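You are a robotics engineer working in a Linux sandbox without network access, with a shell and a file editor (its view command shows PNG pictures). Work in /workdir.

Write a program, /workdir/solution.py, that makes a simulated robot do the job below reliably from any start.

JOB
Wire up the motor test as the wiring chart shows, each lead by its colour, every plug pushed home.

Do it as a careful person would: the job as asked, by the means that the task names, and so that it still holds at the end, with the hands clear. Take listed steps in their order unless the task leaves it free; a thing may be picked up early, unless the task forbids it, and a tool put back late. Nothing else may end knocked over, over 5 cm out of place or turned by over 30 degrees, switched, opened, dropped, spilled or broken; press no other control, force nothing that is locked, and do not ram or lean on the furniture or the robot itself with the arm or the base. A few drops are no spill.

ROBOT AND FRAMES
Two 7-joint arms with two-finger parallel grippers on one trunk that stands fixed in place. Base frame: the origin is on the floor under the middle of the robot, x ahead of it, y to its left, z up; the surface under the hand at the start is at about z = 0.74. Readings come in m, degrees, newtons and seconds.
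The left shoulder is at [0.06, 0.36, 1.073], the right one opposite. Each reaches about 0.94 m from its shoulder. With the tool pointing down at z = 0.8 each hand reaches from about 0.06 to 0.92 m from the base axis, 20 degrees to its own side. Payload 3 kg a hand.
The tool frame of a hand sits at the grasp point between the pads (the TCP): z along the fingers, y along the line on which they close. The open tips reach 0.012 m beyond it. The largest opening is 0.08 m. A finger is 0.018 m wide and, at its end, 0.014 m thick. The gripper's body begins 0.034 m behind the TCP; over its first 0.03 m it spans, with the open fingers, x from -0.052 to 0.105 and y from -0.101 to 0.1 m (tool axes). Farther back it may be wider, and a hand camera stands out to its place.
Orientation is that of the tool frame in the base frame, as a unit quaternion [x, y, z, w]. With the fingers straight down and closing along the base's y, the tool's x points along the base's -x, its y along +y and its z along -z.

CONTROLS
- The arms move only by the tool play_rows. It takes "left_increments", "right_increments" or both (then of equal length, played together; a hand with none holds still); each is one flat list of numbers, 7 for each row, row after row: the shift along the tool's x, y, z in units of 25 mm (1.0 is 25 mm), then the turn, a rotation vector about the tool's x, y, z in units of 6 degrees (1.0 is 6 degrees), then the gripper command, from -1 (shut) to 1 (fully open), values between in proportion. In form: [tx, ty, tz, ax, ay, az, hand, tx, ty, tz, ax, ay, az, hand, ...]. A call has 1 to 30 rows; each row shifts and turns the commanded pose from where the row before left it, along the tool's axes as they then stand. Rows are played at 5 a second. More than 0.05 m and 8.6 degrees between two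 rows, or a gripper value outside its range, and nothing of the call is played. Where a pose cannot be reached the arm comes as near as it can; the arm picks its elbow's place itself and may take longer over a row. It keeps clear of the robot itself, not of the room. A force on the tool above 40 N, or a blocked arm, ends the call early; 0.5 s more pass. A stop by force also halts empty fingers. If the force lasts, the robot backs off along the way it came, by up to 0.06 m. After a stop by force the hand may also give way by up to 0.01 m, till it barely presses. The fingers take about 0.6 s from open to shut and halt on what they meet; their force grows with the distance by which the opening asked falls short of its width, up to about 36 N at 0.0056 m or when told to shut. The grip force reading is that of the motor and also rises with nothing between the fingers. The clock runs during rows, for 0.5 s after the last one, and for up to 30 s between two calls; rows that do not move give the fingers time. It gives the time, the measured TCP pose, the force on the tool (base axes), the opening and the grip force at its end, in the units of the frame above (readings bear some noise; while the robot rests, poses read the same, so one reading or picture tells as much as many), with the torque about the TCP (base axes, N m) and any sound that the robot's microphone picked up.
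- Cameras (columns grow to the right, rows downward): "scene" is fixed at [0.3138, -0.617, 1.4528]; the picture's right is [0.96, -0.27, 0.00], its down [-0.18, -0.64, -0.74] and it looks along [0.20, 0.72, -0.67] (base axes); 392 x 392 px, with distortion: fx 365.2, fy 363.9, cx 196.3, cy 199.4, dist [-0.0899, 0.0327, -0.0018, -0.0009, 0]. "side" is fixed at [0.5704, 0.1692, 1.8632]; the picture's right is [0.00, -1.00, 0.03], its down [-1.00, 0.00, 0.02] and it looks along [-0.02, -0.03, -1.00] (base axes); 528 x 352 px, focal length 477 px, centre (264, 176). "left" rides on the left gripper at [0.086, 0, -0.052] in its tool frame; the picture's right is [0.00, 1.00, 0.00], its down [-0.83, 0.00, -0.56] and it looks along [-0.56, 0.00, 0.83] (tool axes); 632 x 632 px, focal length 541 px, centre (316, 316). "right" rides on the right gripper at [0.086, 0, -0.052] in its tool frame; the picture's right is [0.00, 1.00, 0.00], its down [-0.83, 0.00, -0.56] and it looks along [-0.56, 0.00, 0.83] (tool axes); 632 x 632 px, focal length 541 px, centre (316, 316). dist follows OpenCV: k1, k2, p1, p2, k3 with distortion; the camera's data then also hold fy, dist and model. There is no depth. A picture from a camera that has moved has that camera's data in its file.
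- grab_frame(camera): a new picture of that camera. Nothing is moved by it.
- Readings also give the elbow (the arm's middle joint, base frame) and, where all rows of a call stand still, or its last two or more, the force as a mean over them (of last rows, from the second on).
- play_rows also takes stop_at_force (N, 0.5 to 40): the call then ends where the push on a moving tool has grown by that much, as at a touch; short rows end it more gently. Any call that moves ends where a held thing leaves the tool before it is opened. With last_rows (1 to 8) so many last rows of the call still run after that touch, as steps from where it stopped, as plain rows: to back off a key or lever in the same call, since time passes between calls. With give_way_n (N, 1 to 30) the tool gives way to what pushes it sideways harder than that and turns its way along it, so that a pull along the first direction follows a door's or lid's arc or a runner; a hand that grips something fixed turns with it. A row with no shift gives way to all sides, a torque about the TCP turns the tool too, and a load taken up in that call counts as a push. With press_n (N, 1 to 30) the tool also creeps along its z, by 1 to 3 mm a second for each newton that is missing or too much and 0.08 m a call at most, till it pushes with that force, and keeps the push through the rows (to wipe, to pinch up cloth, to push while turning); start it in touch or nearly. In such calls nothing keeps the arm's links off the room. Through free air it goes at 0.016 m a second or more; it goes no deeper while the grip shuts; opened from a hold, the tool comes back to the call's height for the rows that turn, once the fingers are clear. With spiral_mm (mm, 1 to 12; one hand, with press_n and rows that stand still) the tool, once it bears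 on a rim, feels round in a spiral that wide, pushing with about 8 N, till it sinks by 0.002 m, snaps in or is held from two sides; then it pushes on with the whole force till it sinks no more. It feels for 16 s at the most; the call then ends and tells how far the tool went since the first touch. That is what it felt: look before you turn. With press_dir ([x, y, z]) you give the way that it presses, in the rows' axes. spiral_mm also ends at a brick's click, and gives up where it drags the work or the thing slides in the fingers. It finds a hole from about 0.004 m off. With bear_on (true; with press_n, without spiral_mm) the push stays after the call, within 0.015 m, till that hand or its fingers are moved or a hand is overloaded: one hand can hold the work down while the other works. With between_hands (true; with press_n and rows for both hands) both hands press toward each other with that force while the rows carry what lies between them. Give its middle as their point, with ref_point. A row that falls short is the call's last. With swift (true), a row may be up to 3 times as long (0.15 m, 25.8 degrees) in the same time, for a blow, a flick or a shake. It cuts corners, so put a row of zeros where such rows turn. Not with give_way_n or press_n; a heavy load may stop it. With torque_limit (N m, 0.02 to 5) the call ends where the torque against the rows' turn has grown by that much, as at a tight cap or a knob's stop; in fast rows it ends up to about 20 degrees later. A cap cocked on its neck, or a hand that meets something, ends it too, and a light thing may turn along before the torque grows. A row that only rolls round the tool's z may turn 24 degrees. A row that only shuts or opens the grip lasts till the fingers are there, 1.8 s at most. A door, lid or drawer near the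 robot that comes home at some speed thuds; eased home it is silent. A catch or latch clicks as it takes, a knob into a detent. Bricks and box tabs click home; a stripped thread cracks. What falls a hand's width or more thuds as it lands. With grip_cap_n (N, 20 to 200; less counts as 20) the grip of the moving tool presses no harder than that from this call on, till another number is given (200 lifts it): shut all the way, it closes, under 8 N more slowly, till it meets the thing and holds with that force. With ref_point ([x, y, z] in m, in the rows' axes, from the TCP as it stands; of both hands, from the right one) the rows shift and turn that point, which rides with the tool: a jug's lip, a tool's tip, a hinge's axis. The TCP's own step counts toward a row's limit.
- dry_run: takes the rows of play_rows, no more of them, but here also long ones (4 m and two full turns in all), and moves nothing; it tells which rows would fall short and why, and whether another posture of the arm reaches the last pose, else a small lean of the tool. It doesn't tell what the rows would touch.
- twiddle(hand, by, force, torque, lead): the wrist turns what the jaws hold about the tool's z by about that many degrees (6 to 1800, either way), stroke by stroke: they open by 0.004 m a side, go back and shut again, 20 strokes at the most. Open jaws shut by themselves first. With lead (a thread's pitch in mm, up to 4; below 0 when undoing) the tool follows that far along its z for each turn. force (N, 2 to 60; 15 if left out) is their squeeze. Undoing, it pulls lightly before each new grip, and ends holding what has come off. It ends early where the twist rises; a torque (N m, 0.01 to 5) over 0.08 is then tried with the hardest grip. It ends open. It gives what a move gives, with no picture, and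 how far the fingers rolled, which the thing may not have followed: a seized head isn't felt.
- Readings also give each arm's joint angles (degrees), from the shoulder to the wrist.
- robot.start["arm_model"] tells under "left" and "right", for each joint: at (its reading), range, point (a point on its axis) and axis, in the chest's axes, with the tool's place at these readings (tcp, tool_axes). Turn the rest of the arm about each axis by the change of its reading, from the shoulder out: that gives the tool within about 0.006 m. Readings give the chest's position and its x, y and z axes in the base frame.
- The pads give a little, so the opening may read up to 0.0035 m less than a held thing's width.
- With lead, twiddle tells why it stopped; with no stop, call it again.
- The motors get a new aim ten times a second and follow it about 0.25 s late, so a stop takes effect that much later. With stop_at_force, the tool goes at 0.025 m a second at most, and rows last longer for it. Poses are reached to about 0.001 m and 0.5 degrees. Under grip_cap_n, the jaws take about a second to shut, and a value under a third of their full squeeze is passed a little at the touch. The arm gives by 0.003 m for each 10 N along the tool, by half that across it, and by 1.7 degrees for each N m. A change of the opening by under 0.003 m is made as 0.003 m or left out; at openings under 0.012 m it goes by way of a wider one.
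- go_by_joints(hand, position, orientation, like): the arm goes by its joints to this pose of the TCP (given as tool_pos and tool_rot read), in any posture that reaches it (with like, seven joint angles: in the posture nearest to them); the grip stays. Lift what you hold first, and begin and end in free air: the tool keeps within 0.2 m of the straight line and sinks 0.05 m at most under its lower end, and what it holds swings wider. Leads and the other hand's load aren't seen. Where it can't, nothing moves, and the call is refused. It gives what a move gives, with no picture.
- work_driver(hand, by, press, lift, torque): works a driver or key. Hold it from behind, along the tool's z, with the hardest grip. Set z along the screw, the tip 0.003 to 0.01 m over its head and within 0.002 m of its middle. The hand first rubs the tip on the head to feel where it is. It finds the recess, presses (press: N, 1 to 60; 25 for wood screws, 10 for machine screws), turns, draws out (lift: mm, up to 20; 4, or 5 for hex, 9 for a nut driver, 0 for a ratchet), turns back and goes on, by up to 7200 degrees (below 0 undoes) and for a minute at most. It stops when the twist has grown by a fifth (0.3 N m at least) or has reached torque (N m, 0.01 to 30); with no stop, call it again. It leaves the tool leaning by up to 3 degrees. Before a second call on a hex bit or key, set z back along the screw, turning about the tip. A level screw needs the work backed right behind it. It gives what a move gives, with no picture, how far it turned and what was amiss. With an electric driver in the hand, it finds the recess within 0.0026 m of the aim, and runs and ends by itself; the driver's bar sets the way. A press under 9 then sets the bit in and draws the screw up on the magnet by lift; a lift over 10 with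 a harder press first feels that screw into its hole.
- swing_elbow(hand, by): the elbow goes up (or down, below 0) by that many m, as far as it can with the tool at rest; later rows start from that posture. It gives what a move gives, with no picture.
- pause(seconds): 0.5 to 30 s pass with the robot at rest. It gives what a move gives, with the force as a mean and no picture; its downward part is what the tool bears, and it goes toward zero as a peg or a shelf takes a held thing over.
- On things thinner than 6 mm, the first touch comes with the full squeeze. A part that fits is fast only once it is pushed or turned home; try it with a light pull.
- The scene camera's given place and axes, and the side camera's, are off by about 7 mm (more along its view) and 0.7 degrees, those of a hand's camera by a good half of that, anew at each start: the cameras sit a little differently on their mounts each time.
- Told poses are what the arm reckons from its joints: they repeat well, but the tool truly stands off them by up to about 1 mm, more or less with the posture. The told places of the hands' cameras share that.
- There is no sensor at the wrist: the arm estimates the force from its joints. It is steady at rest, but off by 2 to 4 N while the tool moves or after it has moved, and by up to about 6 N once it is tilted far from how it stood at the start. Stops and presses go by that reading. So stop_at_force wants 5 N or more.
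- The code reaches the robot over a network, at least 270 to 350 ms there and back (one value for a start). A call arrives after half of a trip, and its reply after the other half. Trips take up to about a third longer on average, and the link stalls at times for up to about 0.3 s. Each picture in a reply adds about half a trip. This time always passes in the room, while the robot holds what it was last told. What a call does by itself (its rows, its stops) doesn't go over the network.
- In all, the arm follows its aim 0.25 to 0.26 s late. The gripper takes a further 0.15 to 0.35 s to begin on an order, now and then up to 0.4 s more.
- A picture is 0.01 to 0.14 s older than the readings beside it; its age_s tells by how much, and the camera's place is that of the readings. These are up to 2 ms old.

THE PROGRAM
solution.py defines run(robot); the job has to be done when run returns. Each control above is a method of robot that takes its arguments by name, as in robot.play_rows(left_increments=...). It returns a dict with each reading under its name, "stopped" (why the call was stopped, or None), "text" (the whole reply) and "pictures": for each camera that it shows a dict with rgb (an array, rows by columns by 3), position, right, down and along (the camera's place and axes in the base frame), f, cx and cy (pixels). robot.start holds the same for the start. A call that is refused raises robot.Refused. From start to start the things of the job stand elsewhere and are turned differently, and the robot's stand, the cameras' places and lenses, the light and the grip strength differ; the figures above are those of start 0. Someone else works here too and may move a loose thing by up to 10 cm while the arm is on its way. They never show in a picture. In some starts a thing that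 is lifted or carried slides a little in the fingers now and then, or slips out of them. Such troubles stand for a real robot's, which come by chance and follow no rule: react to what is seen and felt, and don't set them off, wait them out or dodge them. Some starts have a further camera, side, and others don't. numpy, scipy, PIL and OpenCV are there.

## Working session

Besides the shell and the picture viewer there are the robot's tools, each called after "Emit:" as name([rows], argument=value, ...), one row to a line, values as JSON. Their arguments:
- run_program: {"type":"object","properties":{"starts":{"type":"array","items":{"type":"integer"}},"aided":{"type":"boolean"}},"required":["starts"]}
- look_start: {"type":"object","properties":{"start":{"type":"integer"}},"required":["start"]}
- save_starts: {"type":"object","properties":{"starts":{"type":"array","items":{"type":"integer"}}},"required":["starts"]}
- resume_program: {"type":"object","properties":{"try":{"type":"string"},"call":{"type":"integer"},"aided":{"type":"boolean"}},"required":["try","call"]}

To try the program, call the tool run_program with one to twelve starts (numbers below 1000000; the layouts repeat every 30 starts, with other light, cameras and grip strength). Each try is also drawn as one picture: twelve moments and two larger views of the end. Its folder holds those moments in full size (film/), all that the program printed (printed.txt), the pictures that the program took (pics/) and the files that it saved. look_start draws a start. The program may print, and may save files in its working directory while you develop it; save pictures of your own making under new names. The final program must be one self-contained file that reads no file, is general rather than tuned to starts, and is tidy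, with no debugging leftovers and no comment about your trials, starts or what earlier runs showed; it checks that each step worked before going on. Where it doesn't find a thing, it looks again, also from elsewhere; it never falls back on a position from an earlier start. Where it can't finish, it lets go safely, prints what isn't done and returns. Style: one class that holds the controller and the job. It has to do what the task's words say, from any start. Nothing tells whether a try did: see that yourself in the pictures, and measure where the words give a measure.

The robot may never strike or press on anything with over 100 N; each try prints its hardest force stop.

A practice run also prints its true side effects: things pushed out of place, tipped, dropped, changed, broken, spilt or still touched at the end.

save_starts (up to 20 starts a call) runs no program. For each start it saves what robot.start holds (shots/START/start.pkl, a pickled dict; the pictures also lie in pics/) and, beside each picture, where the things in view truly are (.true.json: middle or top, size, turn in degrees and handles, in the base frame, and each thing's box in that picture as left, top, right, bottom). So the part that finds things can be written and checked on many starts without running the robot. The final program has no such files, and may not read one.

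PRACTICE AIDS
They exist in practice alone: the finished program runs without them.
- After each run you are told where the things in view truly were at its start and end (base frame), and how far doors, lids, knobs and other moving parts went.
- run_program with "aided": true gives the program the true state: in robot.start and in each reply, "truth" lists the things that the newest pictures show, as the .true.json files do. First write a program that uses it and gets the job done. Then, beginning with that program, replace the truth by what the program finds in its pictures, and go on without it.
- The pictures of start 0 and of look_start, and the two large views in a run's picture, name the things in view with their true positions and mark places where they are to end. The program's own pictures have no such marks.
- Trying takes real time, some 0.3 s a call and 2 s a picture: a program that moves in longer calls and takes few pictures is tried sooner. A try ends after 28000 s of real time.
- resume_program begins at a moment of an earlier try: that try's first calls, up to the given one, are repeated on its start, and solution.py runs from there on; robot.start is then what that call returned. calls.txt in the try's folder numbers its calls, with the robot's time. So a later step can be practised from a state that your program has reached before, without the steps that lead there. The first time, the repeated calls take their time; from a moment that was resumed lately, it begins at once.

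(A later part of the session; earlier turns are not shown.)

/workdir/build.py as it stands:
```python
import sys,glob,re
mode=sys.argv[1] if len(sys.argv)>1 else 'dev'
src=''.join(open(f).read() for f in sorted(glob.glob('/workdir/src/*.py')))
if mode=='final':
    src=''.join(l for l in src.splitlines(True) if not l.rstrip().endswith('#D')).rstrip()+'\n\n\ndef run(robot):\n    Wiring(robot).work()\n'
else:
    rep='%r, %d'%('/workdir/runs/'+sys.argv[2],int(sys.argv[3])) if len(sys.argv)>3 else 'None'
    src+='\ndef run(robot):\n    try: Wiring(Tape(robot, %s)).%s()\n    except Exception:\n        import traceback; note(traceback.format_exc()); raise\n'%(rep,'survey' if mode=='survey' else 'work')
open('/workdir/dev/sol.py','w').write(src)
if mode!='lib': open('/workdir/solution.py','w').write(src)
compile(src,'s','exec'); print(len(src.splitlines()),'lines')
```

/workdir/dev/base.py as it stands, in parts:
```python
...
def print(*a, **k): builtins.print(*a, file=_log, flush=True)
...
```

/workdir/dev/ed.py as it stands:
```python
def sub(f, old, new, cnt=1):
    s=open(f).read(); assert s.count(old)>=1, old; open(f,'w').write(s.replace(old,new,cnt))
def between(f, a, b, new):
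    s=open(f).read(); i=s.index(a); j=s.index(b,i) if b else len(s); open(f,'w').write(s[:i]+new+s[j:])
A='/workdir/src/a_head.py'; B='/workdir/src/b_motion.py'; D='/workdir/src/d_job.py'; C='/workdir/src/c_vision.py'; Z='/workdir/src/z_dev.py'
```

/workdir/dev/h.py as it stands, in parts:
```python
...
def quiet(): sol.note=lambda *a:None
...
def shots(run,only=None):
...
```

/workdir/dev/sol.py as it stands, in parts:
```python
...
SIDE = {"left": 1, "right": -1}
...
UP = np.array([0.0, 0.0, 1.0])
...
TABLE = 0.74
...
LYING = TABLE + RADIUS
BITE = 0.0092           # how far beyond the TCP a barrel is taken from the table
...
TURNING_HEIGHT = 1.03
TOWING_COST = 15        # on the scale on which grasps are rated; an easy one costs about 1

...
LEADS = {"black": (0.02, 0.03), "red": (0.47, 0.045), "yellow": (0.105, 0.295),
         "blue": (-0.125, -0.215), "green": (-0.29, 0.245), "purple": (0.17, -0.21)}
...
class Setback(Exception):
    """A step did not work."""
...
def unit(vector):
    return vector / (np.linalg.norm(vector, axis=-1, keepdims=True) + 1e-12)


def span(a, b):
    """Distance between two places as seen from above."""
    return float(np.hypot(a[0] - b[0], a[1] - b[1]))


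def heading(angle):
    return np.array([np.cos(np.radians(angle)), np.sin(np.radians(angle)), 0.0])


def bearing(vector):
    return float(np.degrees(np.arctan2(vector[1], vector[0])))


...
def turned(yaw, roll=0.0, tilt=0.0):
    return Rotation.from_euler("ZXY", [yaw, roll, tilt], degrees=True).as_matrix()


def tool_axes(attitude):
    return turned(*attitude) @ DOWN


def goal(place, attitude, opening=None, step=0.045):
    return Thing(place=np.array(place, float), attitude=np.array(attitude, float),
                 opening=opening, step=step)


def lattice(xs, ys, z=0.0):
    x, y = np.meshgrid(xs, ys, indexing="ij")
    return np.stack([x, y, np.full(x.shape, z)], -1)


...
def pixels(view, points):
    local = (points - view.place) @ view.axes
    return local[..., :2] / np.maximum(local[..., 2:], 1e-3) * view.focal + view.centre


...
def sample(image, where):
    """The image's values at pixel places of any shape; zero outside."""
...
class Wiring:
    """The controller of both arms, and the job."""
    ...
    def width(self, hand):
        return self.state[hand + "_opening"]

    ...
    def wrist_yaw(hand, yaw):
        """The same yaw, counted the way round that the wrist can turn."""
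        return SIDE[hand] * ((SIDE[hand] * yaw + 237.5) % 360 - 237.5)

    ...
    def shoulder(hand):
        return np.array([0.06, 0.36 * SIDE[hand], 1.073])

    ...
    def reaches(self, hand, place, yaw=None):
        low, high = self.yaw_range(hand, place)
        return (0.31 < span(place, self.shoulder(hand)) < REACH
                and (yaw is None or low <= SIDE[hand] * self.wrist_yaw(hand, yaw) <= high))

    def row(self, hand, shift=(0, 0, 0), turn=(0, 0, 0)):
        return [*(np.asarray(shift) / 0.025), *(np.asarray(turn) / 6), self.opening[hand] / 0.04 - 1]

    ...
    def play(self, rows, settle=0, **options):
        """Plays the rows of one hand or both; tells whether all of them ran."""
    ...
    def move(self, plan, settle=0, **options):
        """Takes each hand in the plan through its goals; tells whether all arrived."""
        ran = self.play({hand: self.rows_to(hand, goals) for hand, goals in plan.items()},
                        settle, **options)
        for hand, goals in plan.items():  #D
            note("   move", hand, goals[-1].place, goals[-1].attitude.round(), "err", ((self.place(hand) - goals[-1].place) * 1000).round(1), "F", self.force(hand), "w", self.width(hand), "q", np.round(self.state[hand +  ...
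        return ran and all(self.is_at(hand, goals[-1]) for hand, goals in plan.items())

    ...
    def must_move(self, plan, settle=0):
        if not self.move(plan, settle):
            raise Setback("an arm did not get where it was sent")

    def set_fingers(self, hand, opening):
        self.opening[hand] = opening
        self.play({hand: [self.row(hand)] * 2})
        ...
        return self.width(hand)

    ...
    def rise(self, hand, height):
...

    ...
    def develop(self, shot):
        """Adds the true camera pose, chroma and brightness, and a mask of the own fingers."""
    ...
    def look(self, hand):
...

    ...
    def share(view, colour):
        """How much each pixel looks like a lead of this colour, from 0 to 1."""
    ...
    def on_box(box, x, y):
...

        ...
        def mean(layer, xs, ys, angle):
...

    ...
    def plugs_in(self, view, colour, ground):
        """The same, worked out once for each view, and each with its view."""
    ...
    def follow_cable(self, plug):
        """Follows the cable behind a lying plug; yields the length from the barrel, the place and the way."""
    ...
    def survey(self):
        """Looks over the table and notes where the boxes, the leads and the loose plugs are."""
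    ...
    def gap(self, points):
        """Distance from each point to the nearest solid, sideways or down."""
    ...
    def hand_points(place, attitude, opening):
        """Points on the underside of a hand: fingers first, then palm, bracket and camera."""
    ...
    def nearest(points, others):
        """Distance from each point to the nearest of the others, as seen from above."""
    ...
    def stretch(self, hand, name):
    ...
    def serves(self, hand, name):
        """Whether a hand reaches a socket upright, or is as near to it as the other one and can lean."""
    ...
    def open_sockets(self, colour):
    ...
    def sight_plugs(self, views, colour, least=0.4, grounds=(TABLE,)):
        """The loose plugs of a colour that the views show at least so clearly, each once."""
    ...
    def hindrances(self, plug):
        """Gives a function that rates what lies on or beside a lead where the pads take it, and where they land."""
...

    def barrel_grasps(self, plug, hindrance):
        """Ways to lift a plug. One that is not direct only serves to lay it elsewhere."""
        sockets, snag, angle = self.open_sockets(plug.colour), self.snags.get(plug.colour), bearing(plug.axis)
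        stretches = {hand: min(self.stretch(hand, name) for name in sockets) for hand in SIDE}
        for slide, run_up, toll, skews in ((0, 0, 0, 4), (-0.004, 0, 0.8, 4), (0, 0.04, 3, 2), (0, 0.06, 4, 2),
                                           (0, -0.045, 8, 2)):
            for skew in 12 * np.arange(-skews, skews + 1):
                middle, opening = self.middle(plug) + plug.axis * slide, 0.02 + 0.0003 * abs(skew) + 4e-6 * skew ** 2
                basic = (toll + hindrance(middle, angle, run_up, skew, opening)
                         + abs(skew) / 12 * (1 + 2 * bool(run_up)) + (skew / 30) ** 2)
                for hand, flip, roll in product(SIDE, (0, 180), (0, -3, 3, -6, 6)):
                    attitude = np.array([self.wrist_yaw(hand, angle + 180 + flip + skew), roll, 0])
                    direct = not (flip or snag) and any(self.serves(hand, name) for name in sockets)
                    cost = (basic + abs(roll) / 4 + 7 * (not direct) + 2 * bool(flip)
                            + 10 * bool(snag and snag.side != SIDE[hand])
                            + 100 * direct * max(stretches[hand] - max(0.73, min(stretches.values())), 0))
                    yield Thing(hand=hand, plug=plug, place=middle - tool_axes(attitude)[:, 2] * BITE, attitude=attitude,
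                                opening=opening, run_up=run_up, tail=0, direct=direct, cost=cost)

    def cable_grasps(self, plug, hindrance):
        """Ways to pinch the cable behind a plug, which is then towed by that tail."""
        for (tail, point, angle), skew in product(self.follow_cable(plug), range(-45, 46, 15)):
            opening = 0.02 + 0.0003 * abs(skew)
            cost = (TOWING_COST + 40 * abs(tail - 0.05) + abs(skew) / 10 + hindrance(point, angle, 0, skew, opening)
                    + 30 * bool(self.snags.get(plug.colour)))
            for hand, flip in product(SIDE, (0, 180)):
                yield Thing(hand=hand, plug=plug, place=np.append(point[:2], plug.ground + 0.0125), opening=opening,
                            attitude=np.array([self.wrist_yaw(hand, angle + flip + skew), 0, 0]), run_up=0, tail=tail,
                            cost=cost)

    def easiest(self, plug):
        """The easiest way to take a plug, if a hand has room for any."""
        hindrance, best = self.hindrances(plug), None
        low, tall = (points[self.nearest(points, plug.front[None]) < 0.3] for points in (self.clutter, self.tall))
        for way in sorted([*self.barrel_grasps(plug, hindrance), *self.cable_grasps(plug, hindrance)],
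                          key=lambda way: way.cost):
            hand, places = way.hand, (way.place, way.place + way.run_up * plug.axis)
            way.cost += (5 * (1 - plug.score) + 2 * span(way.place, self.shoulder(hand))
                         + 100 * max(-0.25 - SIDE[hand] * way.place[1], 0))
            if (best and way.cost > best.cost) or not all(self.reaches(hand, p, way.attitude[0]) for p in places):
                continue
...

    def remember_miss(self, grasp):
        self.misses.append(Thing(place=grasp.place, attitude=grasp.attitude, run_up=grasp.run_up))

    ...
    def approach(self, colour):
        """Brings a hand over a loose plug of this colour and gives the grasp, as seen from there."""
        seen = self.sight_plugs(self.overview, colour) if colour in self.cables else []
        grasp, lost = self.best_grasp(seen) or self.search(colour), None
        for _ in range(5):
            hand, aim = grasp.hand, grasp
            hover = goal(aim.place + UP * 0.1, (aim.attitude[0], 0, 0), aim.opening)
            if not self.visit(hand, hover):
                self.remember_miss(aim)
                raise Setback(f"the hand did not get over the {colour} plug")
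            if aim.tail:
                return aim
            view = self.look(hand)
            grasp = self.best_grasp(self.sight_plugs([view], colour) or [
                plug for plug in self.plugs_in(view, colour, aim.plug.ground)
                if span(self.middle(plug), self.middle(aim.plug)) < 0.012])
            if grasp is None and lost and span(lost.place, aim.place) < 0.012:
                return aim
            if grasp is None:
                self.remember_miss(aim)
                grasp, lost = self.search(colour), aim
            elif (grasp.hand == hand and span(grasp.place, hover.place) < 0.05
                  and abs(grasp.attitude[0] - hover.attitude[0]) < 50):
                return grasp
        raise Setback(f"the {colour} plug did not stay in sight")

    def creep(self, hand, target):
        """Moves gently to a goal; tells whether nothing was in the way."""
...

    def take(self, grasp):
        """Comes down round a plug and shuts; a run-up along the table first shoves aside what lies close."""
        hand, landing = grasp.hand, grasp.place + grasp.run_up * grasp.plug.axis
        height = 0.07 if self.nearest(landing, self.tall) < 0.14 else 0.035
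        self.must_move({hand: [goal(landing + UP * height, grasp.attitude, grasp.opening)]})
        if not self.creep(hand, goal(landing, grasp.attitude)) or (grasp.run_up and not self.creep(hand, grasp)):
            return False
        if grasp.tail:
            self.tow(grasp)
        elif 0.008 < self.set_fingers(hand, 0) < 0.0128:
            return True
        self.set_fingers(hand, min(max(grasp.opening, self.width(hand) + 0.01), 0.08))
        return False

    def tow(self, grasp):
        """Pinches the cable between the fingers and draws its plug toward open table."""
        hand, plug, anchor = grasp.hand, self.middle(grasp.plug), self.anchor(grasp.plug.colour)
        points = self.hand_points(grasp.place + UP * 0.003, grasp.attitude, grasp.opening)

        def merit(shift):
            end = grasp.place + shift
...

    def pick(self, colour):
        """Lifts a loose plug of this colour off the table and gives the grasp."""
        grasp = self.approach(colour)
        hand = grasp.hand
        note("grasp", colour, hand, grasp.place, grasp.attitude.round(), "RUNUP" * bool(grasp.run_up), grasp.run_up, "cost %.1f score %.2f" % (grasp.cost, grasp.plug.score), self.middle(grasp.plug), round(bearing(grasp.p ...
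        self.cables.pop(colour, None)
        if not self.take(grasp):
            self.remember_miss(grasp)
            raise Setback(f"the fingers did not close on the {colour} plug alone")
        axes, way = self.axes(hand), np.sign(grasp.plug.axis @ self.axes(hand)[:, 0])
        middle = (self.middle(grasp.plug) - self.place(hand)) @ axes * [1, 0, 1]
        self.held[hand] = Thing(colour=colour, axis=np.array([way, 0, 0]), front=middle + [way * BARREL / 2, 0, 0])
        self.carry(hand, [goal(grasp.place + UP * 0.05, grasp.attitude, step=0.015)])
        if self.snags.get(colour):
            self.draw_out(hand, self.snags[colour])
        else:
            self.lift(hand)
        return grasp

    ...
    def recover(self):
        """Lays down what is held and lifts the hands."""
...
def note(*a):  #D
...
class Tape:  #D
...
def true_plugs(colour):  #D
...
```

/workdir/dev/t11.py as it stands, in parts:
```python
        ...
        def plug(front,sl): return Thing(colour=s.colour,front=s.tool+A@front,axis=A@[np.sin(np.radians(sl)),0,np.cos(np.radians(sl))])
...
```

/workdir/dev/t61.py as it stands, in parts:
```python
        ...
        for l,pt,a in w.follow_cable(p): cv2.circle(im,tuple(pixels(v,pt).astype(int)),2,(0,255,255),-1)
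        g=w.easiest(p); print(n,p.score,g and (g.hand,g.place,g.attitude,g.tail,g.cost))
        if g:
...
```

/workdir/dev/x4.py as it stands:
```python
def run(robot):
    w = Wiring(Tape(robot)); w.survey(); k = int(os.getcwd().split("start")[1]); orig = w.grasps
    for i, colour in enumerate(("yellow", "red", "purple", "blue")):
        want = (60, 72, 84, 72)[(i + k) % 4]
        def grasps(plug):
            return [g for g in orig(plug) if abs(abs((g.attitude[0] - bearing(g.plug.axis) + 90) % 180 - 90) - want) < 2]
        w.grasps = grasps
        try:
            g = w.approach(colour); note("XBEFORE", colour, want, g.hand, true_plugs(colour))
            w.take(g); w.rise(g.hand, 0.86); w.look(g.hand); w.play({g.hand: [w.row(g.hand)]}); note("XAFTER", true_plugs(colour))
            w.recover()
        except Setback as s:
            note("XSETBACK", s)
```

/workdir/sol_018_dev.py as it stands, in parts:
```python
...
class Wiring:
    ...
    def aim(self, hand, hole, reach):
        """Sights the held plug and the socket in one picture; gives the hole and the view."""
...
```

View /workdir/v/a.png

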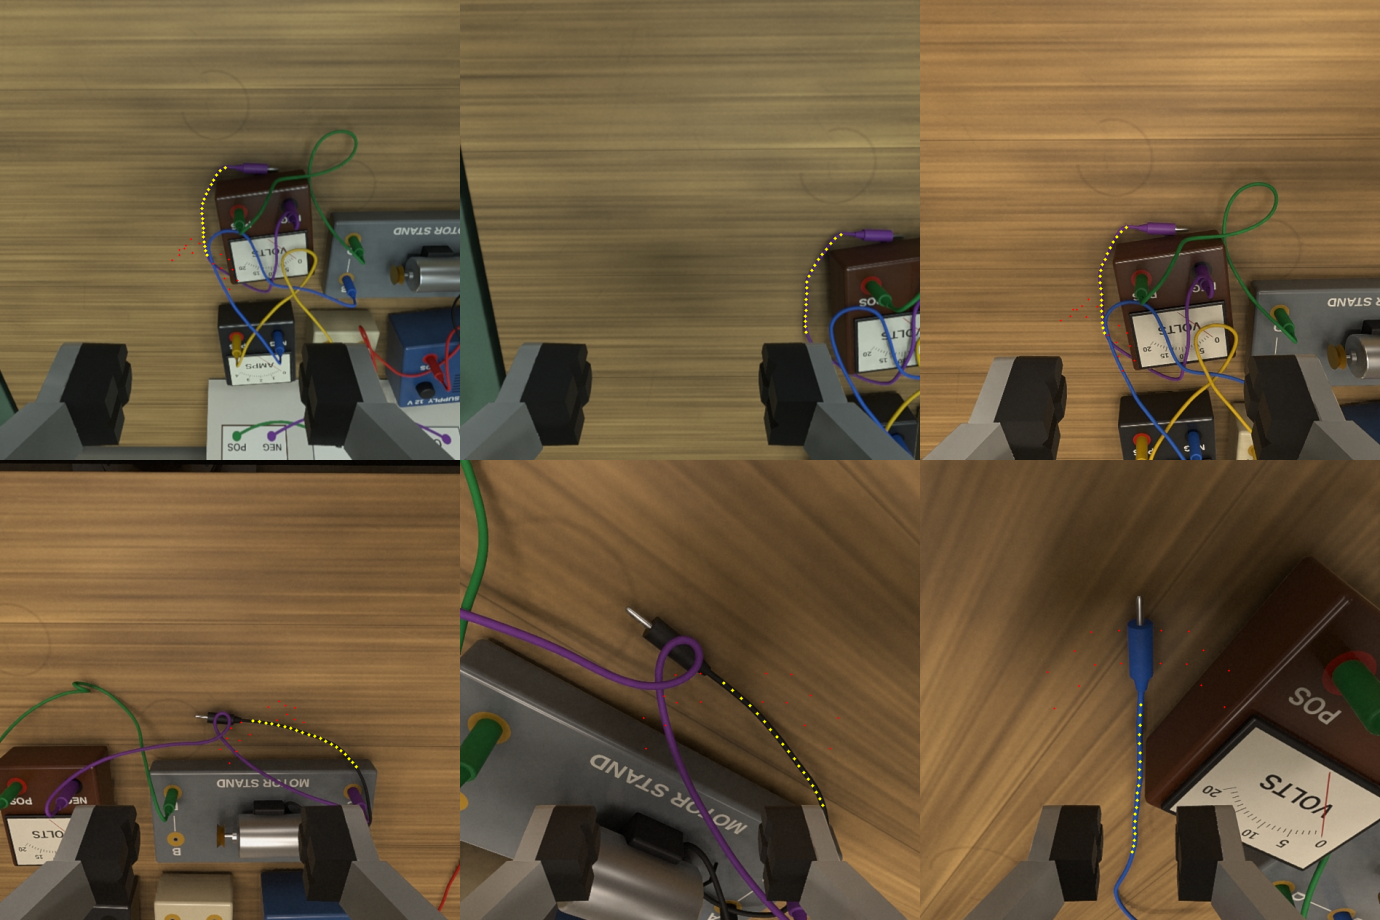

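```bash
cd /workdir/dev; tail -3 /tmp/o2.txt | cut -c1-170; grep -E "^1(2[7-9]|30) " /tmp/o1.txt | cut -c1-170; python3 - <<'E'
from ed import *
between(D,'    def barrel_grasps(self','    def remember_miss(','''    def barrel_grasps(self, plug, hindrance):
        """Ways to lift a plug. One that is not direct only serves to lay it elsewhere."""
        sockets, snag, angle = self.open_sockets(plug.colour), self.snags.get(plug.colour), bearing(plug.axis)
        stretches = {hand: min(self.stretch(hand, name) for name in sockets) for hand in SIDE}
        for slide, run_up, toll, skews in ((0, 0, 0, 4), (-0.004, 0, 0.8, 4), (0, 0.04, 3, 2), (0, 0.06, 4, 2),
                                           (0, -0.045, 8, 2)):
            for skew in 12 * np.arange(-skews, skews + 1):
                middle, opening = self.middle(plug) + plug.axis * slide, 0.02 + 0.0003 * abs(skew) + 4e-6 * skew ** 2
                basic = (toll + hindrance(middle, angle, run_up, skew, opening)
                         + abs(skew) / 12 * (1 + 2 * bool(run_up)) + (skew / 30) ** 2)
                for hand, flip, roll in product(SIDE, (0, 180), (0, -3, 3, -6, 6)):
                    attitude = np.array([self.wrist_yaw(hand, angle + 180 + flip + skew), roll, 0])
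                    direct = not (flip or snag) and any(self.serves(hand, name) for name in sockets)
                    cost = (basic + abs(roll) / 4 + 7 * (not direct) + 2 * bool(flip)
                            + 10 * bool(snag and snag.side != SIDE[hand])
                            + 100 * direct * max(stretches[hand] - max(0.73, min(stretches.values())), 0))
                    place = middle - tool_axes(attitude)[:, 2] * BITE
                    yield Thing(kind="lift", hand=hand, landing=place + run_up * plug.axis, place=place,
                                attitude=attitude, opening=opening, direct=direct, cost=cost)

    def prospects(self, plug, places):
        """What it costs to move a plug along the table to each of these places."""
        middle, anchor = self.middle(plug), self.anchor(plug.colour)
        room = self.gap(np.linspace(middle, places, 6)[1:] + UP * (TABLE - LYING) * 0.9 * (plug.ground == TABLE))
        taut = 0 if anchor is None else np.maximum(self.nearest(places, anchor[None]) - 0.36, 0)
        return (MOVING_COST + 30 * bool(self.snags.get(plug.colour)) + 200 * (room.min(0) < 0)
                + 200 * np.maximum(0.08 - self.gap(places * [1, 1, 0]), 0) + 400 * taut
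                + 200 * np.abs(np.clip(self.nearest(places, middle[None]), 0, 0.06) - 0.06)
                + 200 * np.maximum(0.09 - self.nearest(places, self.clutter), 0))

    def tows(self, plug, hindrance):
        """Ways to pinch the cable behind a plug and draw the plug out by it."""
        middle = self.middle(plug)
        shifts = np.array([length * heading(angle) for length in (0.05, 0.08, 0.12) for angle in range(0, 360, 15)])
        for tail, point, angle in self.follow_cable(plug):
            landing = np.append(point[:2], plug.ground + 0.0125)
            ways = (landing + shifts - middle) * [1, 1, 0]
            pulls = np.maximum(np.linalg.norm(ways, axis=1, keepdims=True) - tail, 0)
            costs = self.prospects(plug, middle + pulls * unit(ways)) + 20 * np.linalg.norm(shifts, axis=1)
            for skew in range(-45, 46, 15):
                opening = 0.02 + 0.0003 * abs(skew)
                toll = 40 * abs(tail - 0.05) + abs(skew) / 10 + hindrance(point, angle, 0, skew, opening)
                for k, hand, flip in product(np.argsort(costs)[:9:4], SIDE, (0, 180)):
                    yield Thing(kind="tow", hand=hand, landing=landing, place=landing + shifts[k] + UP * 0.002,
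                                attitude=np.array([self.wrist_yaw(hand, angle + flip + skew), 0, 0]),
                                opening=opening, cost=costs[k] + toll)

    def shoves(self, plug):
        """Ways to push a plug along a box, or away from it, with the fingers shut."""
        middle = self.middle(plug)
        box = min(self.boxes.values(), key=lambda box: span(self.on_box(box, 0.03, 0), middle))
        for angle, length in product(box.yaw + np.arange(0, 360, 15), (0.03, 0.06, 0.09)):
            way, across = heading(angle), heading(angle + 90)
            lead = 0.022 + 0.024 * abs(way @ plug.axis)
            cost = self.prospects(plug, middle[None] + way * (length + lead - 0.008))[0] + 3 + 20 * length
            for aside, tilt, flip, hand in product((0, -0.005, 0.005, -0.01, 0.01), (0, -20, 20), (-90, 90), SIDE):
                attitude = np.array([self.wrist_yaw(hand, angle + flip), 0, tilt])
                point = middle + aside * across - tool_axes(attitude)[:, 2] * (BITE + 0.0015)
                yield Thing(kind="shove", hand=hand, landing=point - lead * way, place=point + length * way,
                            attitude=attitude, opening=0.0, cost=cost + 400 * abs(aside) + abs(tilt) / 20)

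    def easiest(self, plug):
        """The easiest way to lift a plug, or else to move it, if a hand has room for any."""
        hindrance = self.hindrances(plug)
        best = self.cheapest(plug, self.barrel_grasps(plug, hindrance), None)
        if best is None or best.cost > MOVING_COST:
            best = self.cheapest(plug, [*self.tows(plug, hindrance), *self.shoves(plug)], best)
        return best

    def cheapest(self, plug, ways, best):
        """Adds to each way the cost of reach, room and earlier misses; gives the best."""
        low, tall = (points[self.nearest(points, plug.front[None]) < 0.35] for points in (self.clutter, self.tall))
        for way in sorted(ways, key=lambda way: way.cost):
            hand, travel, way.plug = way.hand, span(way.landing, way.place), plug
            places = np.linspace(way.landing, way.place, 1 + int(np.ceil(travel / 0.035)))
            way.cost += (5 * (1 - plug.score) + 2 * span(way.place, self.shoulder(hand))
                         + 100 * max(-0.25 - SIDE[hand] * way.place[1], 0))
            if (best and way.cost > best.cost) or not all(self.reaches(hand, p, way.attitude[0]) for p in places):
                continue
            points = places[:, None] + self.hand_points(np.zeros(3), way.attitude, way.opening)
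            gaps = self.gap(points)
            room = min(gaps[:, :16].min() - 0.001, gaps[:, 16:].min())
            if room < -0.001:
                continue
            near = np.clip(1.2 - self.nearest(points, tall).min(0) / 0.016, 0, 1)
            brush = sum(part.max() for part in np.array_split(near, 6))
            way.cost += (1500 * max(0.004 - room, 0) + brush * (30 if travel else 10)
                         + 5 * (self.nearest(points[:, :16], low).min() < 0.004))
            for miss in self.misses:
                alike = (span(miss.landing, way.landing) < 0.012) * (1 + (np.abs(miss.attitude - way.attitude).max() < 10))
                way.cost += (1 + 5 * alike) * (span(miss.place, way.place) < 0.012)
            best = way if best is None or way.cost < best.cost else best
        return best

''')
sub(D,"Thing(place=grasp.place, attitude=grasp.attitude, run_up=grasp.run_up)","Thing(landing=grasp.landing, place=grasp.place, attitude=grasp.attitude)")
sub(D,'''            hover = goal(aim.place + UP * 0.1,''','''            hover = goal((aim.place if aim.kind == "lift" else aim.landing) + UP * 0.1,''')
sub(D,'''            if aim.tail:
''','''            if aim.kind != "lift":
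''')
sub(D,'''            elif (grasp.hand == hand and span''','''            elif (grasp.hand == hand and grasp.kind == "lift" and span''')
between(D,'    def take(self','    def pick(self','''    def take(self, grasp):
        """Comes down, goes along the table if the grasp asks for it, and tells whether it then holds a barrel.

        A run-up to a plug shoves aside what lies close to it.
        """
        hand, height = grasp.hand, 0.07 if self.nearest(grasp.landing, self.tall) < 0.14 else 0.035
        self.must_move({hand: [goal(grasp.landing + UP * height, grasp.attitude, grasp.opening)]})
        if not self.creep(hand, goal(grasp.landing, grasp.attitude)):
            return False
        if grasp.kind == "tow":
            self.set_fingers(hand, 0.0015)
        arrived = span(grasp.landing, grasp.place) == 0 or self.creep(hand, grasp)
        if grasp.kind == "lift" and arrived and 0.008 < self.set_fingers(hand, 0) < 0.0128:
            return True
        if grasp.kind == "shove":
            self.move({hand: [goal(self.place(hand) + UP * 0.06, grasp.attitude, step=0.015)]})
        self.set_fingers(hand, max(grasp.opening, self.width(hand) + 0.012))
        return False

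''')
sub(D,'''"RUNUP" * bool(grasp.run_up), grasp.run_up,''','''grasp.kind.upper().replace("LIFT", "RUNUP") * (span(grasp.landing, grasp.place) > 0), grasp.landing,''')
sub(D,'''            self.remember_miss(grasp)
            raise Setback(f"the fingers did not close on the {colour} plug alone")''','''            self.remember_miss(grasp)
            self.laid[colour] = self.middle(grasp.plug) + (grasp.kind != "lift") * (grasp.place - grasp.landing)
            raise Setback(f"the {colour} plug could not be lifted where it lay")''')
sub(A,"TOWING_COST = 15        # on the scale on which grasps are rated; an easy one costs about 1","MOVING_COST = 14        # of moving a plug before it is lifted; an easy grasp costs about 1")
E
grep -n "self.laid" ../src/*.py | cut -c1-170
```

```text
127  347 ===== purple ['stand C', 'voltmeter NEG']
128  352    swing right [ 0.6628 -0.2372  0.97  ] [38.  0.  0.] [ 13  18  -5 110   2  52  -8] None
129  354    move right [ 0.6628 -0.2372  0.8552] [38.  0.  0.] err [  6.1 -39.8   0.5] F [-0.9 -1.1 -0.7] w 0.0202 q [ 12  28  -4 113   3  38  -9]
127  347    move right [ 0.5624 -0.0812  0.99  ] [180.   0.  -3.] err [-1.6  0.1 -0.5] F [-0.3 -0.8 -0.1] w 0.0242 q [  24   11    5  117    1   55 -151]
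127  347 ===== purple ['stand C', 'voltmeter NEG']
128  352    swing right [ 0.669  -0.2771  0.97  ] [15.  0.  0.] [ 13  18  -5 110   2  52  -8] None
129  354    move right [ 0.669  -0.2771  0.8552] [15.  0.  0.] err [-0.1  0.1  0.5] F [-0.9 -1.1 -0.7] w 0.0202 q [ 12  28  -4 113   3  38  -9]
130  354 grasp purple right [ 0.6665 -0.2757  0.7552] [15.  0.  0.]  0 cost 2.7 score 0.86 [ 0.6665 -0.2757  0.746 ] -165 TRUE []
../src/b_motion.py:16:        self.laid = {}
../src/c_vision.py:164:            for colour in set(self.laid) - {"black", "red", model["paint"]}:
../src/d_job.py:204:        return self.socket(seated[0]) if seated else self.laid.get(colour)
../src/d_job.py:347:        expected = self.laid.get(colour)
../src/d_job.py:426:            self.laid[colour] = self.middle(grasp.plug) + (grasp.kind != "lift") * (grasp.place - grasp.landing)
../src/d_job.py:507:        spot = self.laid[colour] = self.free_spot(hand, colour, socket, later)
../src/d_job.py:528:        self.laid[held.colour] = spot
../src/d_job.py:664:            way = self.cable_over(view, hole, self.laid)
```

```bash
cd /workdir/dev; python3 - <<'E'
from ed import *
sub(D,'''            self.laid[colour] = self.middle(grasp.plug) + (grasp.kind != "lift") * (grasp.place - grasp.landing)
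''','')
sub(D,'''        if grasp.kind == "shove":
            self.move({hand: [goal(self.place(hand) + UP * 0.06, grasp.attitude, step=0.015)]})
''','')
between(D,'        room = self.gap(np.linspace(middle, places, 6)','    def tows(','''        barred = self.gap(np.linspace(middle, places, 6)[1:]).min(0) < 0
        taut = 0 if anchor is None else np.maximum(self.nearest(places, anchor[None]) - 0.36, 0)
        lacks = (np.maximum(0.08 - self.gap(places * [1, 1, 0]), 0) + np.maximum(0.09 - self.nearest(places, self.clutter), 0)
                 + np.maximum(0.06 - self.nearest(places, middle[None]), 0))
        return MOVING_COST + 30 * bool(self.snags.get(plug.colour)) + 200 * (barred + lacks + 2 * taut)

''')
E
cd ..; python3 build.py lib; cd dev
sed -i 's/print(n,p.score,g and (g.hand,g.place,g.attitude,g.tail,g.cost))/print(n,round(p.score,2),g and (g.kind,g.hand,g.landing,g.place,g.attitude,round(g.cost,1)),time.process_time())/' t61.py; python3 t61.py
cat > t62.py <<'E'
from h import *
quiet()
import re
for run in sys.argv[1:]:
    w=Wiring(Tape(None,'/workdir/runs/'+run,9999)); w.survey()
    G=[(int(l.split()[0]),l.split()[3]) for l in open('/workdir/runs/%s/log.txt'%run) if ' grasp ' in l]
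    S={s.n:s for s in shots(run,[n for n,c in G])}
    o=[]
    for n,c in G:
        if n not in S: continue
        s=S[n]; s.rgb=s.rgb.astype('u1'); v=w.develop(s)
        for p in w.plugs_in(v,c,TABLE)[:2]:
            if p.score>0.35:
                oth=np.max([w.share(v,k) for k in LEADS if k!=c],0)
                sp=lattice(np.arange(-0.01,0.011,0.002),np.arange(-0.004,0.005,0.002))@turned(bearing(p.axis)).T
                o.append('%d%s %.2f'%(n,c[:3],sample(oth,pixels(v,w.middle(p)+UP*0.004+sp)).mean()))
    print(run,o)
    o=[]
    for c in LEADS:
        for p in w.sight_plugs(w.overview,c):
                v=p.view; oth=np.max([w.share(v,k) for k in LEADS if k!=c],0)
                sp=lattice(np.arange(-0.01,0.011,0.002),np.arange(-0.004,0.005,0.002))@turned(bearing(p.axis)).T
                o.append('%s %.2f'%(c[:3],sample(oth,pixels(v,w.middle(p)+UP*0.004+sp)).mean()))
    print('  overview',o)
E
python3 t62.py 036_start4 036_start2 036_start6
```

```text
1793 lines
515 0.76 ('shove', 'right', array([ 0.4354, -0.0649,  0.7567]), array([ 0.4564, -0.1988,  0.7567]), array([188.9467,   0.    ,   0.    ]), np.float64(24.9)) 2.434980865
524 0.86 ('shove', 'right', array([ 0.436 , -0.0648,  0.7567]), array([ 0.4571, -0.1986,  0.7567]), array([188.9467,   0.    ,   0.    ]), np.float64(24.4)) 4.427916701
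530 0.82 ('shove', 'right', array([ 0.435 , -0.0669,  0.7561]), array([ 0.456 , -0.2007,  0.7561]), array([188.9467,   0.    ,  20.    ]), np.float64(23.6)) 6.224887872
227 0.27 ('shove', 'left', array([0.4342, 0.1928, 0.7567]), array([0.3982, 0.1283, 0.7567]), array([-29.1321,   0.    ,   0.    ]), np.float64(22.1)) 27.495465815
248 0.37 ('shove', 'left', array([0.4337, 0.1924, 0.7566]), array([0.3978, 0.128 , 0.7566]), array([-29.1321,   0.    ,   0.    ]), np.float64(21.6)) 28.419609632
322 0.83 ('lift', 'left', array([0.3196, 0.1831, 0.7551]), array([0.3196, 0.1831, 0.7551]), array([-53.9694,   0.    ,   0.    ]), np.float64(1.5)) 28.734601284
036_start4 ['17red 0.00', '17red 0.00', '60gre 0.00', '60gre 0.00', '97gre 0.00', '130pur 0.00', '130pur 0.00', '168pur 0.00', '200bla 0.00', '200bla 0.00', '233bla 0.00', '270bla 0.00', '278bla 0.00', '309blu 0.00', '309blu 0.00', '348blu 0.00', '385blu 0.00', '419red 0.00', '459red 0.00', '495yel 0.00', '495yel 0.00', '537yel 0.00']
  overview ['bla 0.00', 'bla 0.00', 'red 0.00', 'red 0.00', 'yel 0.00', 'yel 0.00', 'blu 0.00', 'blu 0.00', 'gre 0.00', 'gre 0.00', 'pur 0.00', 'pur 0.00']
036_start2 ['17gre 0.00', '17gre 0.00', '53gre 0.00', '88pur 0.00', '88pur 0.00', '125pur 0.00', '158bla 0.00', '158bla 0.00', '191bla 0.00', '191bla 0.00', '229bla 0.00', '284blu 0.00', '284blu 0.00', '328blu 0.00', '347blu 0.00', '380red 0.00', '380red 0.00', '419red 0.00', '454yel 0.00', '454yel 0.00', '492yel 0.00']
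  overview ['bla 0.00', 'bla 0.00', 'red 0.00', 'red 0.00', 'yel 0.00', 'yel 0.00', 'blu 0.00', 'blu 0.01', 'gre 0.00', 'gre 0.00', 'pur 0.00', 'pur 0.00']
036_start6 ['17gre 0.00', '17gre 0.00', '53gre 0.00', '85pur 0.00', '85pur 0.00', '123pur 0.00', '161pur 0.00', '192bla 0.00', '192bla 0.00', '248bla 0.27', '286blu 0.00', '286blu 0.00', '322blu 0.00', '331blu 0.00', '341blu 0.00', '367blu 0.00', '378blu 0.00', '389blu 0.00', '413red 0.00', '413red 0.00', '449red 0.00', '486yel 0.00', '486yel 0.00', '526yel 0.00', '563blu 0.00']
  overview ['bla 0.00', 'bla 0.27', 'red 0.00', 'red 0.00', 'yel 0.00', 'yel 0.00', 'blu 0.00', 'blu 0.00', 'gre 0.00', 'gre 0.00', 'pur 0.00', 'pur 0.00']
```

```bash
cd /workdir/dev; python3 - <<'E'
from ed import *
sub(D,'''        low, tall = (points[self.nearest(points, plug.front[None]) < 0.35] for points in (self.clutter, self.tall))
''','''        low, tall = (points[np.abs(self.nearest(points, self.middle(plug)[None]) - 0.17) < width]
                     for points, width in ((self.clutter, 0.15), (self.tall, 0.135)))
''')
sub(D,'''    def shoves(self, plug):''','''    def shoves(self, plug, hindrance):''')
sub(D,'''*self.shoves(plug)]''','''*self.shoves(plug, hindrance)]''')
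sub(D,'''        box = min(self.boxes.values(), key=lambda box: span(self.on_box(box, 0.03, 0), middle))
''','''        toll = 2 + hindrance(middle, bearing(plug.axis), 0, 0, 0.02) / 4
        box = min(self.boxes.values(), key=lambda box: span(self.on_box(box, 0.03, 0), middle))
''')
sub(D,"[0] + 3 + 20 * length","[0] + toll + 20 * length")
E
cat > x5.py <<'E'

def run(robot):
    w = Wiring(Tape(robot)); w.survey(); k = int(os.getcwd().split("start")[1]); w.snags = {}
    for i, colour in enumerate(("yellow", "red", "black", "blue")):
        kind = "shove" if (i + k) % 3 == 0 else "tow"; tail = (0.042, 0.07, 0.11, 0.056)[(i + k // 3) % 4]
        def easiest(plug):
            h = w.hindrances(plug)
            ways = list(w.shoves(plug, h)) if kind == "shove" else [g for g in w.tows(plug, h) if abs(span(g.landing, w.middle(plug)) - tail) < 0.006]
            if kind == "shove":
                ways = [g for g in ways if abs(unit((g.place - g.landing)) @ plug.axis - (1, -1, 0)[k % 3]) < 0.15]
            return w.cheapest(plug, ways, None)
        w.easiest = easiest
        try:
            g = w.approach(colour); w.look(g.hand); w.play({g.hand: [w.row(g.hand)]})
            note("XBEFORE", colour, kind, tail, g.hand, w.middle(g.plug), g.landing, g.place, g.attitude, true_plugs(colour))
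            w.take(g); w.rise(g.hand, 0.88); w.look(g.hand); w.play({g.hand: [w.row(g.hand)]}); note("XAFTER", true_plugs(colour))
            w.recover()
        except Setback as s:
            note("XSETBACK", s)
E
cd ..; python3 build.py lib; sed '/^def run(robot)/,$d' dev/sol.py > solution.py; cat dev/x5.py >> solution.py; python3 -c "import ast;ast.parse(open('solution.py').read())"; cd dev;  python3 mem.py 036_start4 260 2>&1 > /tmp/o2.txt | tail -3
```

```text
1795 lines
cable_over n 82 rss 239 peak 279
{'calibrate': 1.3, 'develop': 1.5, 'match_box': 8.4, 'occupied': 1.4, 'map_table': 2.7, 'read_chart': 0.2, 'find_plugs': 19.8, 'easiest': 1.4, 'free_spot': 0.3, 'find_held': 9.7, 'cable_over': 0.1} cpu 48.635408543 rss 235.63671875
diverged/end at 261
```

Emit:
run_program(starts=[36,40,38,39], aided=true)

```text
start 36: the program ran to its end; ended at 178 s after 82 calls; force stops 2, the hardest at 40 N; side effects: none; picture: runs/037_start36/film.png
truly, at the start (base frame, m): red lead middle [0.696, 0.452, 0.742]; red plug middle [0.568, 0.493, 0.746], turned -99.0 degrees; red plug middle [0.562, 0.453, 0.746], turned -99.0 degrees; yellow lead middle [0.584, -0.304, 0.742]; yellow plug middle [0.454, -0.273, 0.746], turned -95.0 degrees; yellow plug middle [0.45, -0.313, 0.746], turned -95.0 degrees; blue lead middle [0.557, 0.562, 0.742]; blue plug middle [0.424, 0.582, 0.746], turned -90.0 degrees; blue plug middle [0.424, 0.542, 0.746], turned -90.0 degrees; black lead middle [0.672, -0.212, 0.742]; black plug middle [0.583, -0.112, 0.746], turned -130.0 degrees; black plug middle [0.557, -0.143, 0.746], turned -130.0 degrees; green lead middle [0.477, 0.378, 0.742]; green plug middle [0.344, 0.348, 0.746], turned -59.0 degrees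; green plug middle [0.365, 0.313, 0.746], turned -59.0 degrees; purple lead middle [0.532, -0.109, 0.745]
truly, at the end (base frame, m): red lead middle [0.704, 0.436, 0.742]; red plug middle [0.595, 0.501, 0.746], turned -108.0 degrees; red plug middle [0.562, 0.453, 0.746], turned -99.0 degrees; yellow lead middle [0.528, -0.331, 0.742]; yellow plug middle [0.453, -0.271, 0.746], turned -89.0 degrees; yellow plug middle [0.367, -0.307, 0.746], turned -105.0 degrees; blue lead middle [0.502, 0.556, 0.742]; blue plug middle [0.417, 0.585, 0.746], turned -71.0 degrees; blue plug middle [0.342, 0.559, 0.746], turned -93.0 degrees; black lead middle [0.713, -0.206, 0.742]; black plug middle [0.583, -0.112, 0.746], turned -130.0 degrees; black plug middle [0.621, -0.185, 0.746], turned -138.0 degrees; green lead middle [0.477, 0.378, 0.742]; green plug middle [0.344, 0.348, 0.746], turned -59.0 degrees; green plug middle [0.365, 0.313, 0.746], turned -59.0 degrees; purple lead middle [0.532, -0.109, 0.745]

start 40: the program ran to its end; ended at 171 s after 81 calls; force stops 0; side effects: none; picture: runs/037_start40/film.png
truly, at the start (base frame, m): red lead middle [0.73, 0.308, 0.742]; red plug middle [0.599, 0.334, 0.746], turned -93.0 degrees; red plug middle [0.597, 0.294, 0.746], turned -93.0 degrees; yellow lead middle [0.829, -0.447, 0.742]; yellow plug middle [0.7, -0.407, 0.746], turned -99.0 degrees; yellow plug middle [0.694, -0.446, 0.746], turned -99.0 degrees; blue lead middle [0.647, 0.399, 0.742]; blue plug middle [0.513, 0.394, 0.746], turned -80.0 degrees; blue plug middle [0.521, 0.355, 0.746], turned -80.0 degrees; black lead middle [0.575, -0.232, 0.742]; black plug middle [0.474, -0.144, 0.746], turned -100.0 degrees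; black plug middle [0.468, -0.183, 0.746], turned -100.0 degrees; green lead middle [0.832, 0.294, 0.743]; green plug middle [0.703, 0.259, 0.746], turned -67.0 degrees; green plug middle [0.718, 0.222, 0.746], turned -66.0 degrees; purple lead middle [0.734, -0.374, 0.742]
truly, at the end (base frame, m): red lead middle [0.768, 0.29, 0.742]; red plug middle [0.68, 0.354, 0.746], turned -95.0 degrees; red plug middle [0.609, 0.295, 0.746], turned -93.0 degrees; yellow lead middle [0.829, -0.447, 0.742]; yellow plug middle [0.7, -0.407, 0.746], turned -99.0 degrees; yellow plug middle [0.694, -0.446, 0.746], turned -99.0 degrees; blue lead middle [0.66, 0.4, 0.742]; blue plug middle [0.513, 0.395, 0.746], turned -80.0 degrees; blue plug middle [0.551, 0.344, 0.746], turned -79.0 degrees; black lead middle [0.595, -0.24, 0.742]; black plug middle [0.483, -0.152, 0.746], turned -104.0 degrees; black plug middle [0.555, -0.237, 0.746], turned 59.0 degrees; green lead middle [0.841, 0.259, 0.743]; green plug middle [0.704, 0.258, 0.746], turned -78.0 degrees; green plug middle [0.717, 0.22, 0.746], turned -85.0 degrees; purple lead middle [0.734, -0.374, 0.742]

start 38: the program ran to its end; ended at 180 s after 81 calls; force stops 1, the hardest at 40 N; side effects: none; picture: runs/037_start38/film.png
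truly, at the start (base frame, m): red lead middle [0.689, 0.355, 0.742]; red plug middle [0.558, 0.38, 0.746], turned -92.0 degrees; red plug middle [0.556, 0.34, 0.746], turned -92.0 degrees; yellow lead middle [0.524, -0.381, 0.742]; yellow plug middle [0.407, -0.317, 0.746], turned -110.0 degrees; yellow plug middle [0.393, -0.354, 0.746], turned -110.0 degrees; blue lead middle [0.526, 0.394, 0.742]; blue plug middle [0.402, 0.376, 0.746], turned -89.0 degrees; blue plug middle [0.402, 0.336, 0.746], turned -89.0 degrees; black lead middle [0.634, -0.236, 0.743]; black plug middle [0.505, -0.197, 0.746], turned -98.0 degrees; black plug middle [0.5, -0.237, 0.746], turned -98.0 degrees; green lead middle [0.548, 0.28, 0.742]; green plug middle [0.414, 0.294, 0.746], turned -88.0 degrees; green plug middle [0.416, 0.254, 0.746], turned -88.0 degrees; purple lead middle [0.505, -0.192, 0.742]
truly, at the end (base frame, m): red lead middle [0.678, 0.323, 0.742]; red plug middle [0.548, 0.291, 0.746], turned -71.0 degrees; red plug middle [0.554, 0.279, 0.746], turned -78.0 degrees; yellow lead middle [0.541, -0.429, 0.742]; yellow plug middle [0.476, -0.353, 0.746], turned -107.0 degrees; yellow plug middle [0.401, -0.357, 0.746], turned -117.0 degrees; blue lead middle [0.506, 0.307, 0.746]; blue plug middle [0.405, 0.277, 0.746], turned -112.0 degrees; blue plug middle [0.368, 0.283, 0.749], turned -99.0 degrees; black lead middle [0.667, -0.222, 0.743]; black plug middle [0.505, -0.198, 0.746], turned -99.0 degrees; black plug middle [0.578, -0.276, 0.746], turned -97.0 degrees; green lead middle [0.546, 0.247, 0.742]; green plug middle [0.413, 0.238, 0.746], turned -94.0 degrees; green plug middle [0.417, 0.225, 0.746], turned -91.0 degrees; purple lead middle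 [0.505, -0.192, 0.742]

start 39: the program ran to its end; ended at 148 s after 69 calls; force stops 0; side effects: none; picture: runs/037_start39/film.png
truly, at the start (base frame, m): red lead middle [0.576, 0.254, 0.743]; red plug middle [0.425, 0.257, 0.746], turned -82.0 degrees; red plug middle [0.467, 0.226, 0.746], turned -94.0 degrees; yellow lead middle [0.626, -0.418, 0.744]; yellow plug middle [0.493, -0.453, 0.746], turned -70.0 degrees; yellow plug middle [0.515, -0.489, 0.746], turned -72.0 degrees; blue lead middle [0.776, 0.305, 0.742]; blue plug middle [0.647, 0.34, 0.746], turned -97.0 degrees; blue plug middle [0.642, 0.301, 0.746], turned -97.0 degrees; black lead middle [0.71, -0.345, 0.743]; black plug middle [0.582, -0.287, 0.746], turned -107.0 degrees; black plug middle [0.583, -0.328, 0.746], turned -107.0 degrees; green lead middle [0.543, 0.193, 0.742]; green plug middle [0.415, 0.166, 0.746], turned -76.0 degrees; green plug middle [0.424, 0.126, 0.746], turned -67.0 degrees; purple lead middle [0.569, -0.4, 0.744]
truly, at the end (base frame, m): red lead middle [0.604, 0.259, 0.743]; red plug middle [0.48, 0.29, 0.746], turned -76.0 degrees; red plug middle [0.466, 0.226, 0.746], turned -85.0 degrees; yellow lead middle [0.58, -0.457, 0.744]; yellow plug middle [0.423, -0.449, 0.746], turned -78.0 degrees; yellow plug middle [0.49, -0.502, 0.746], turned -113.0 degrees; blue lead middle [0.686, 0.306, 0.743]; blue plug middle [0.639, 0.347, 0.746], turned -71.0 degrees; blue plug middle [0.509, 0.324, 0.746], turned -100.0 degrees; black lead middle [0.715, -0.407, 0.743]; black plug middle [0.599, -0.361, 0.746], turned -101.0 degrees; black plug middle [0.583, -0.37, 0.746], turned -123.0 degrees; green lead middle [0.543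, 0.193, 0.742]; green plug middle [0.415, 0.166, 0.746], turned -77.0 degrees; green plug middle [0.424, 0.126, 0.746], turned -67.0 degrees; purple lead middle [0.565, -0.42, 0.744]
```

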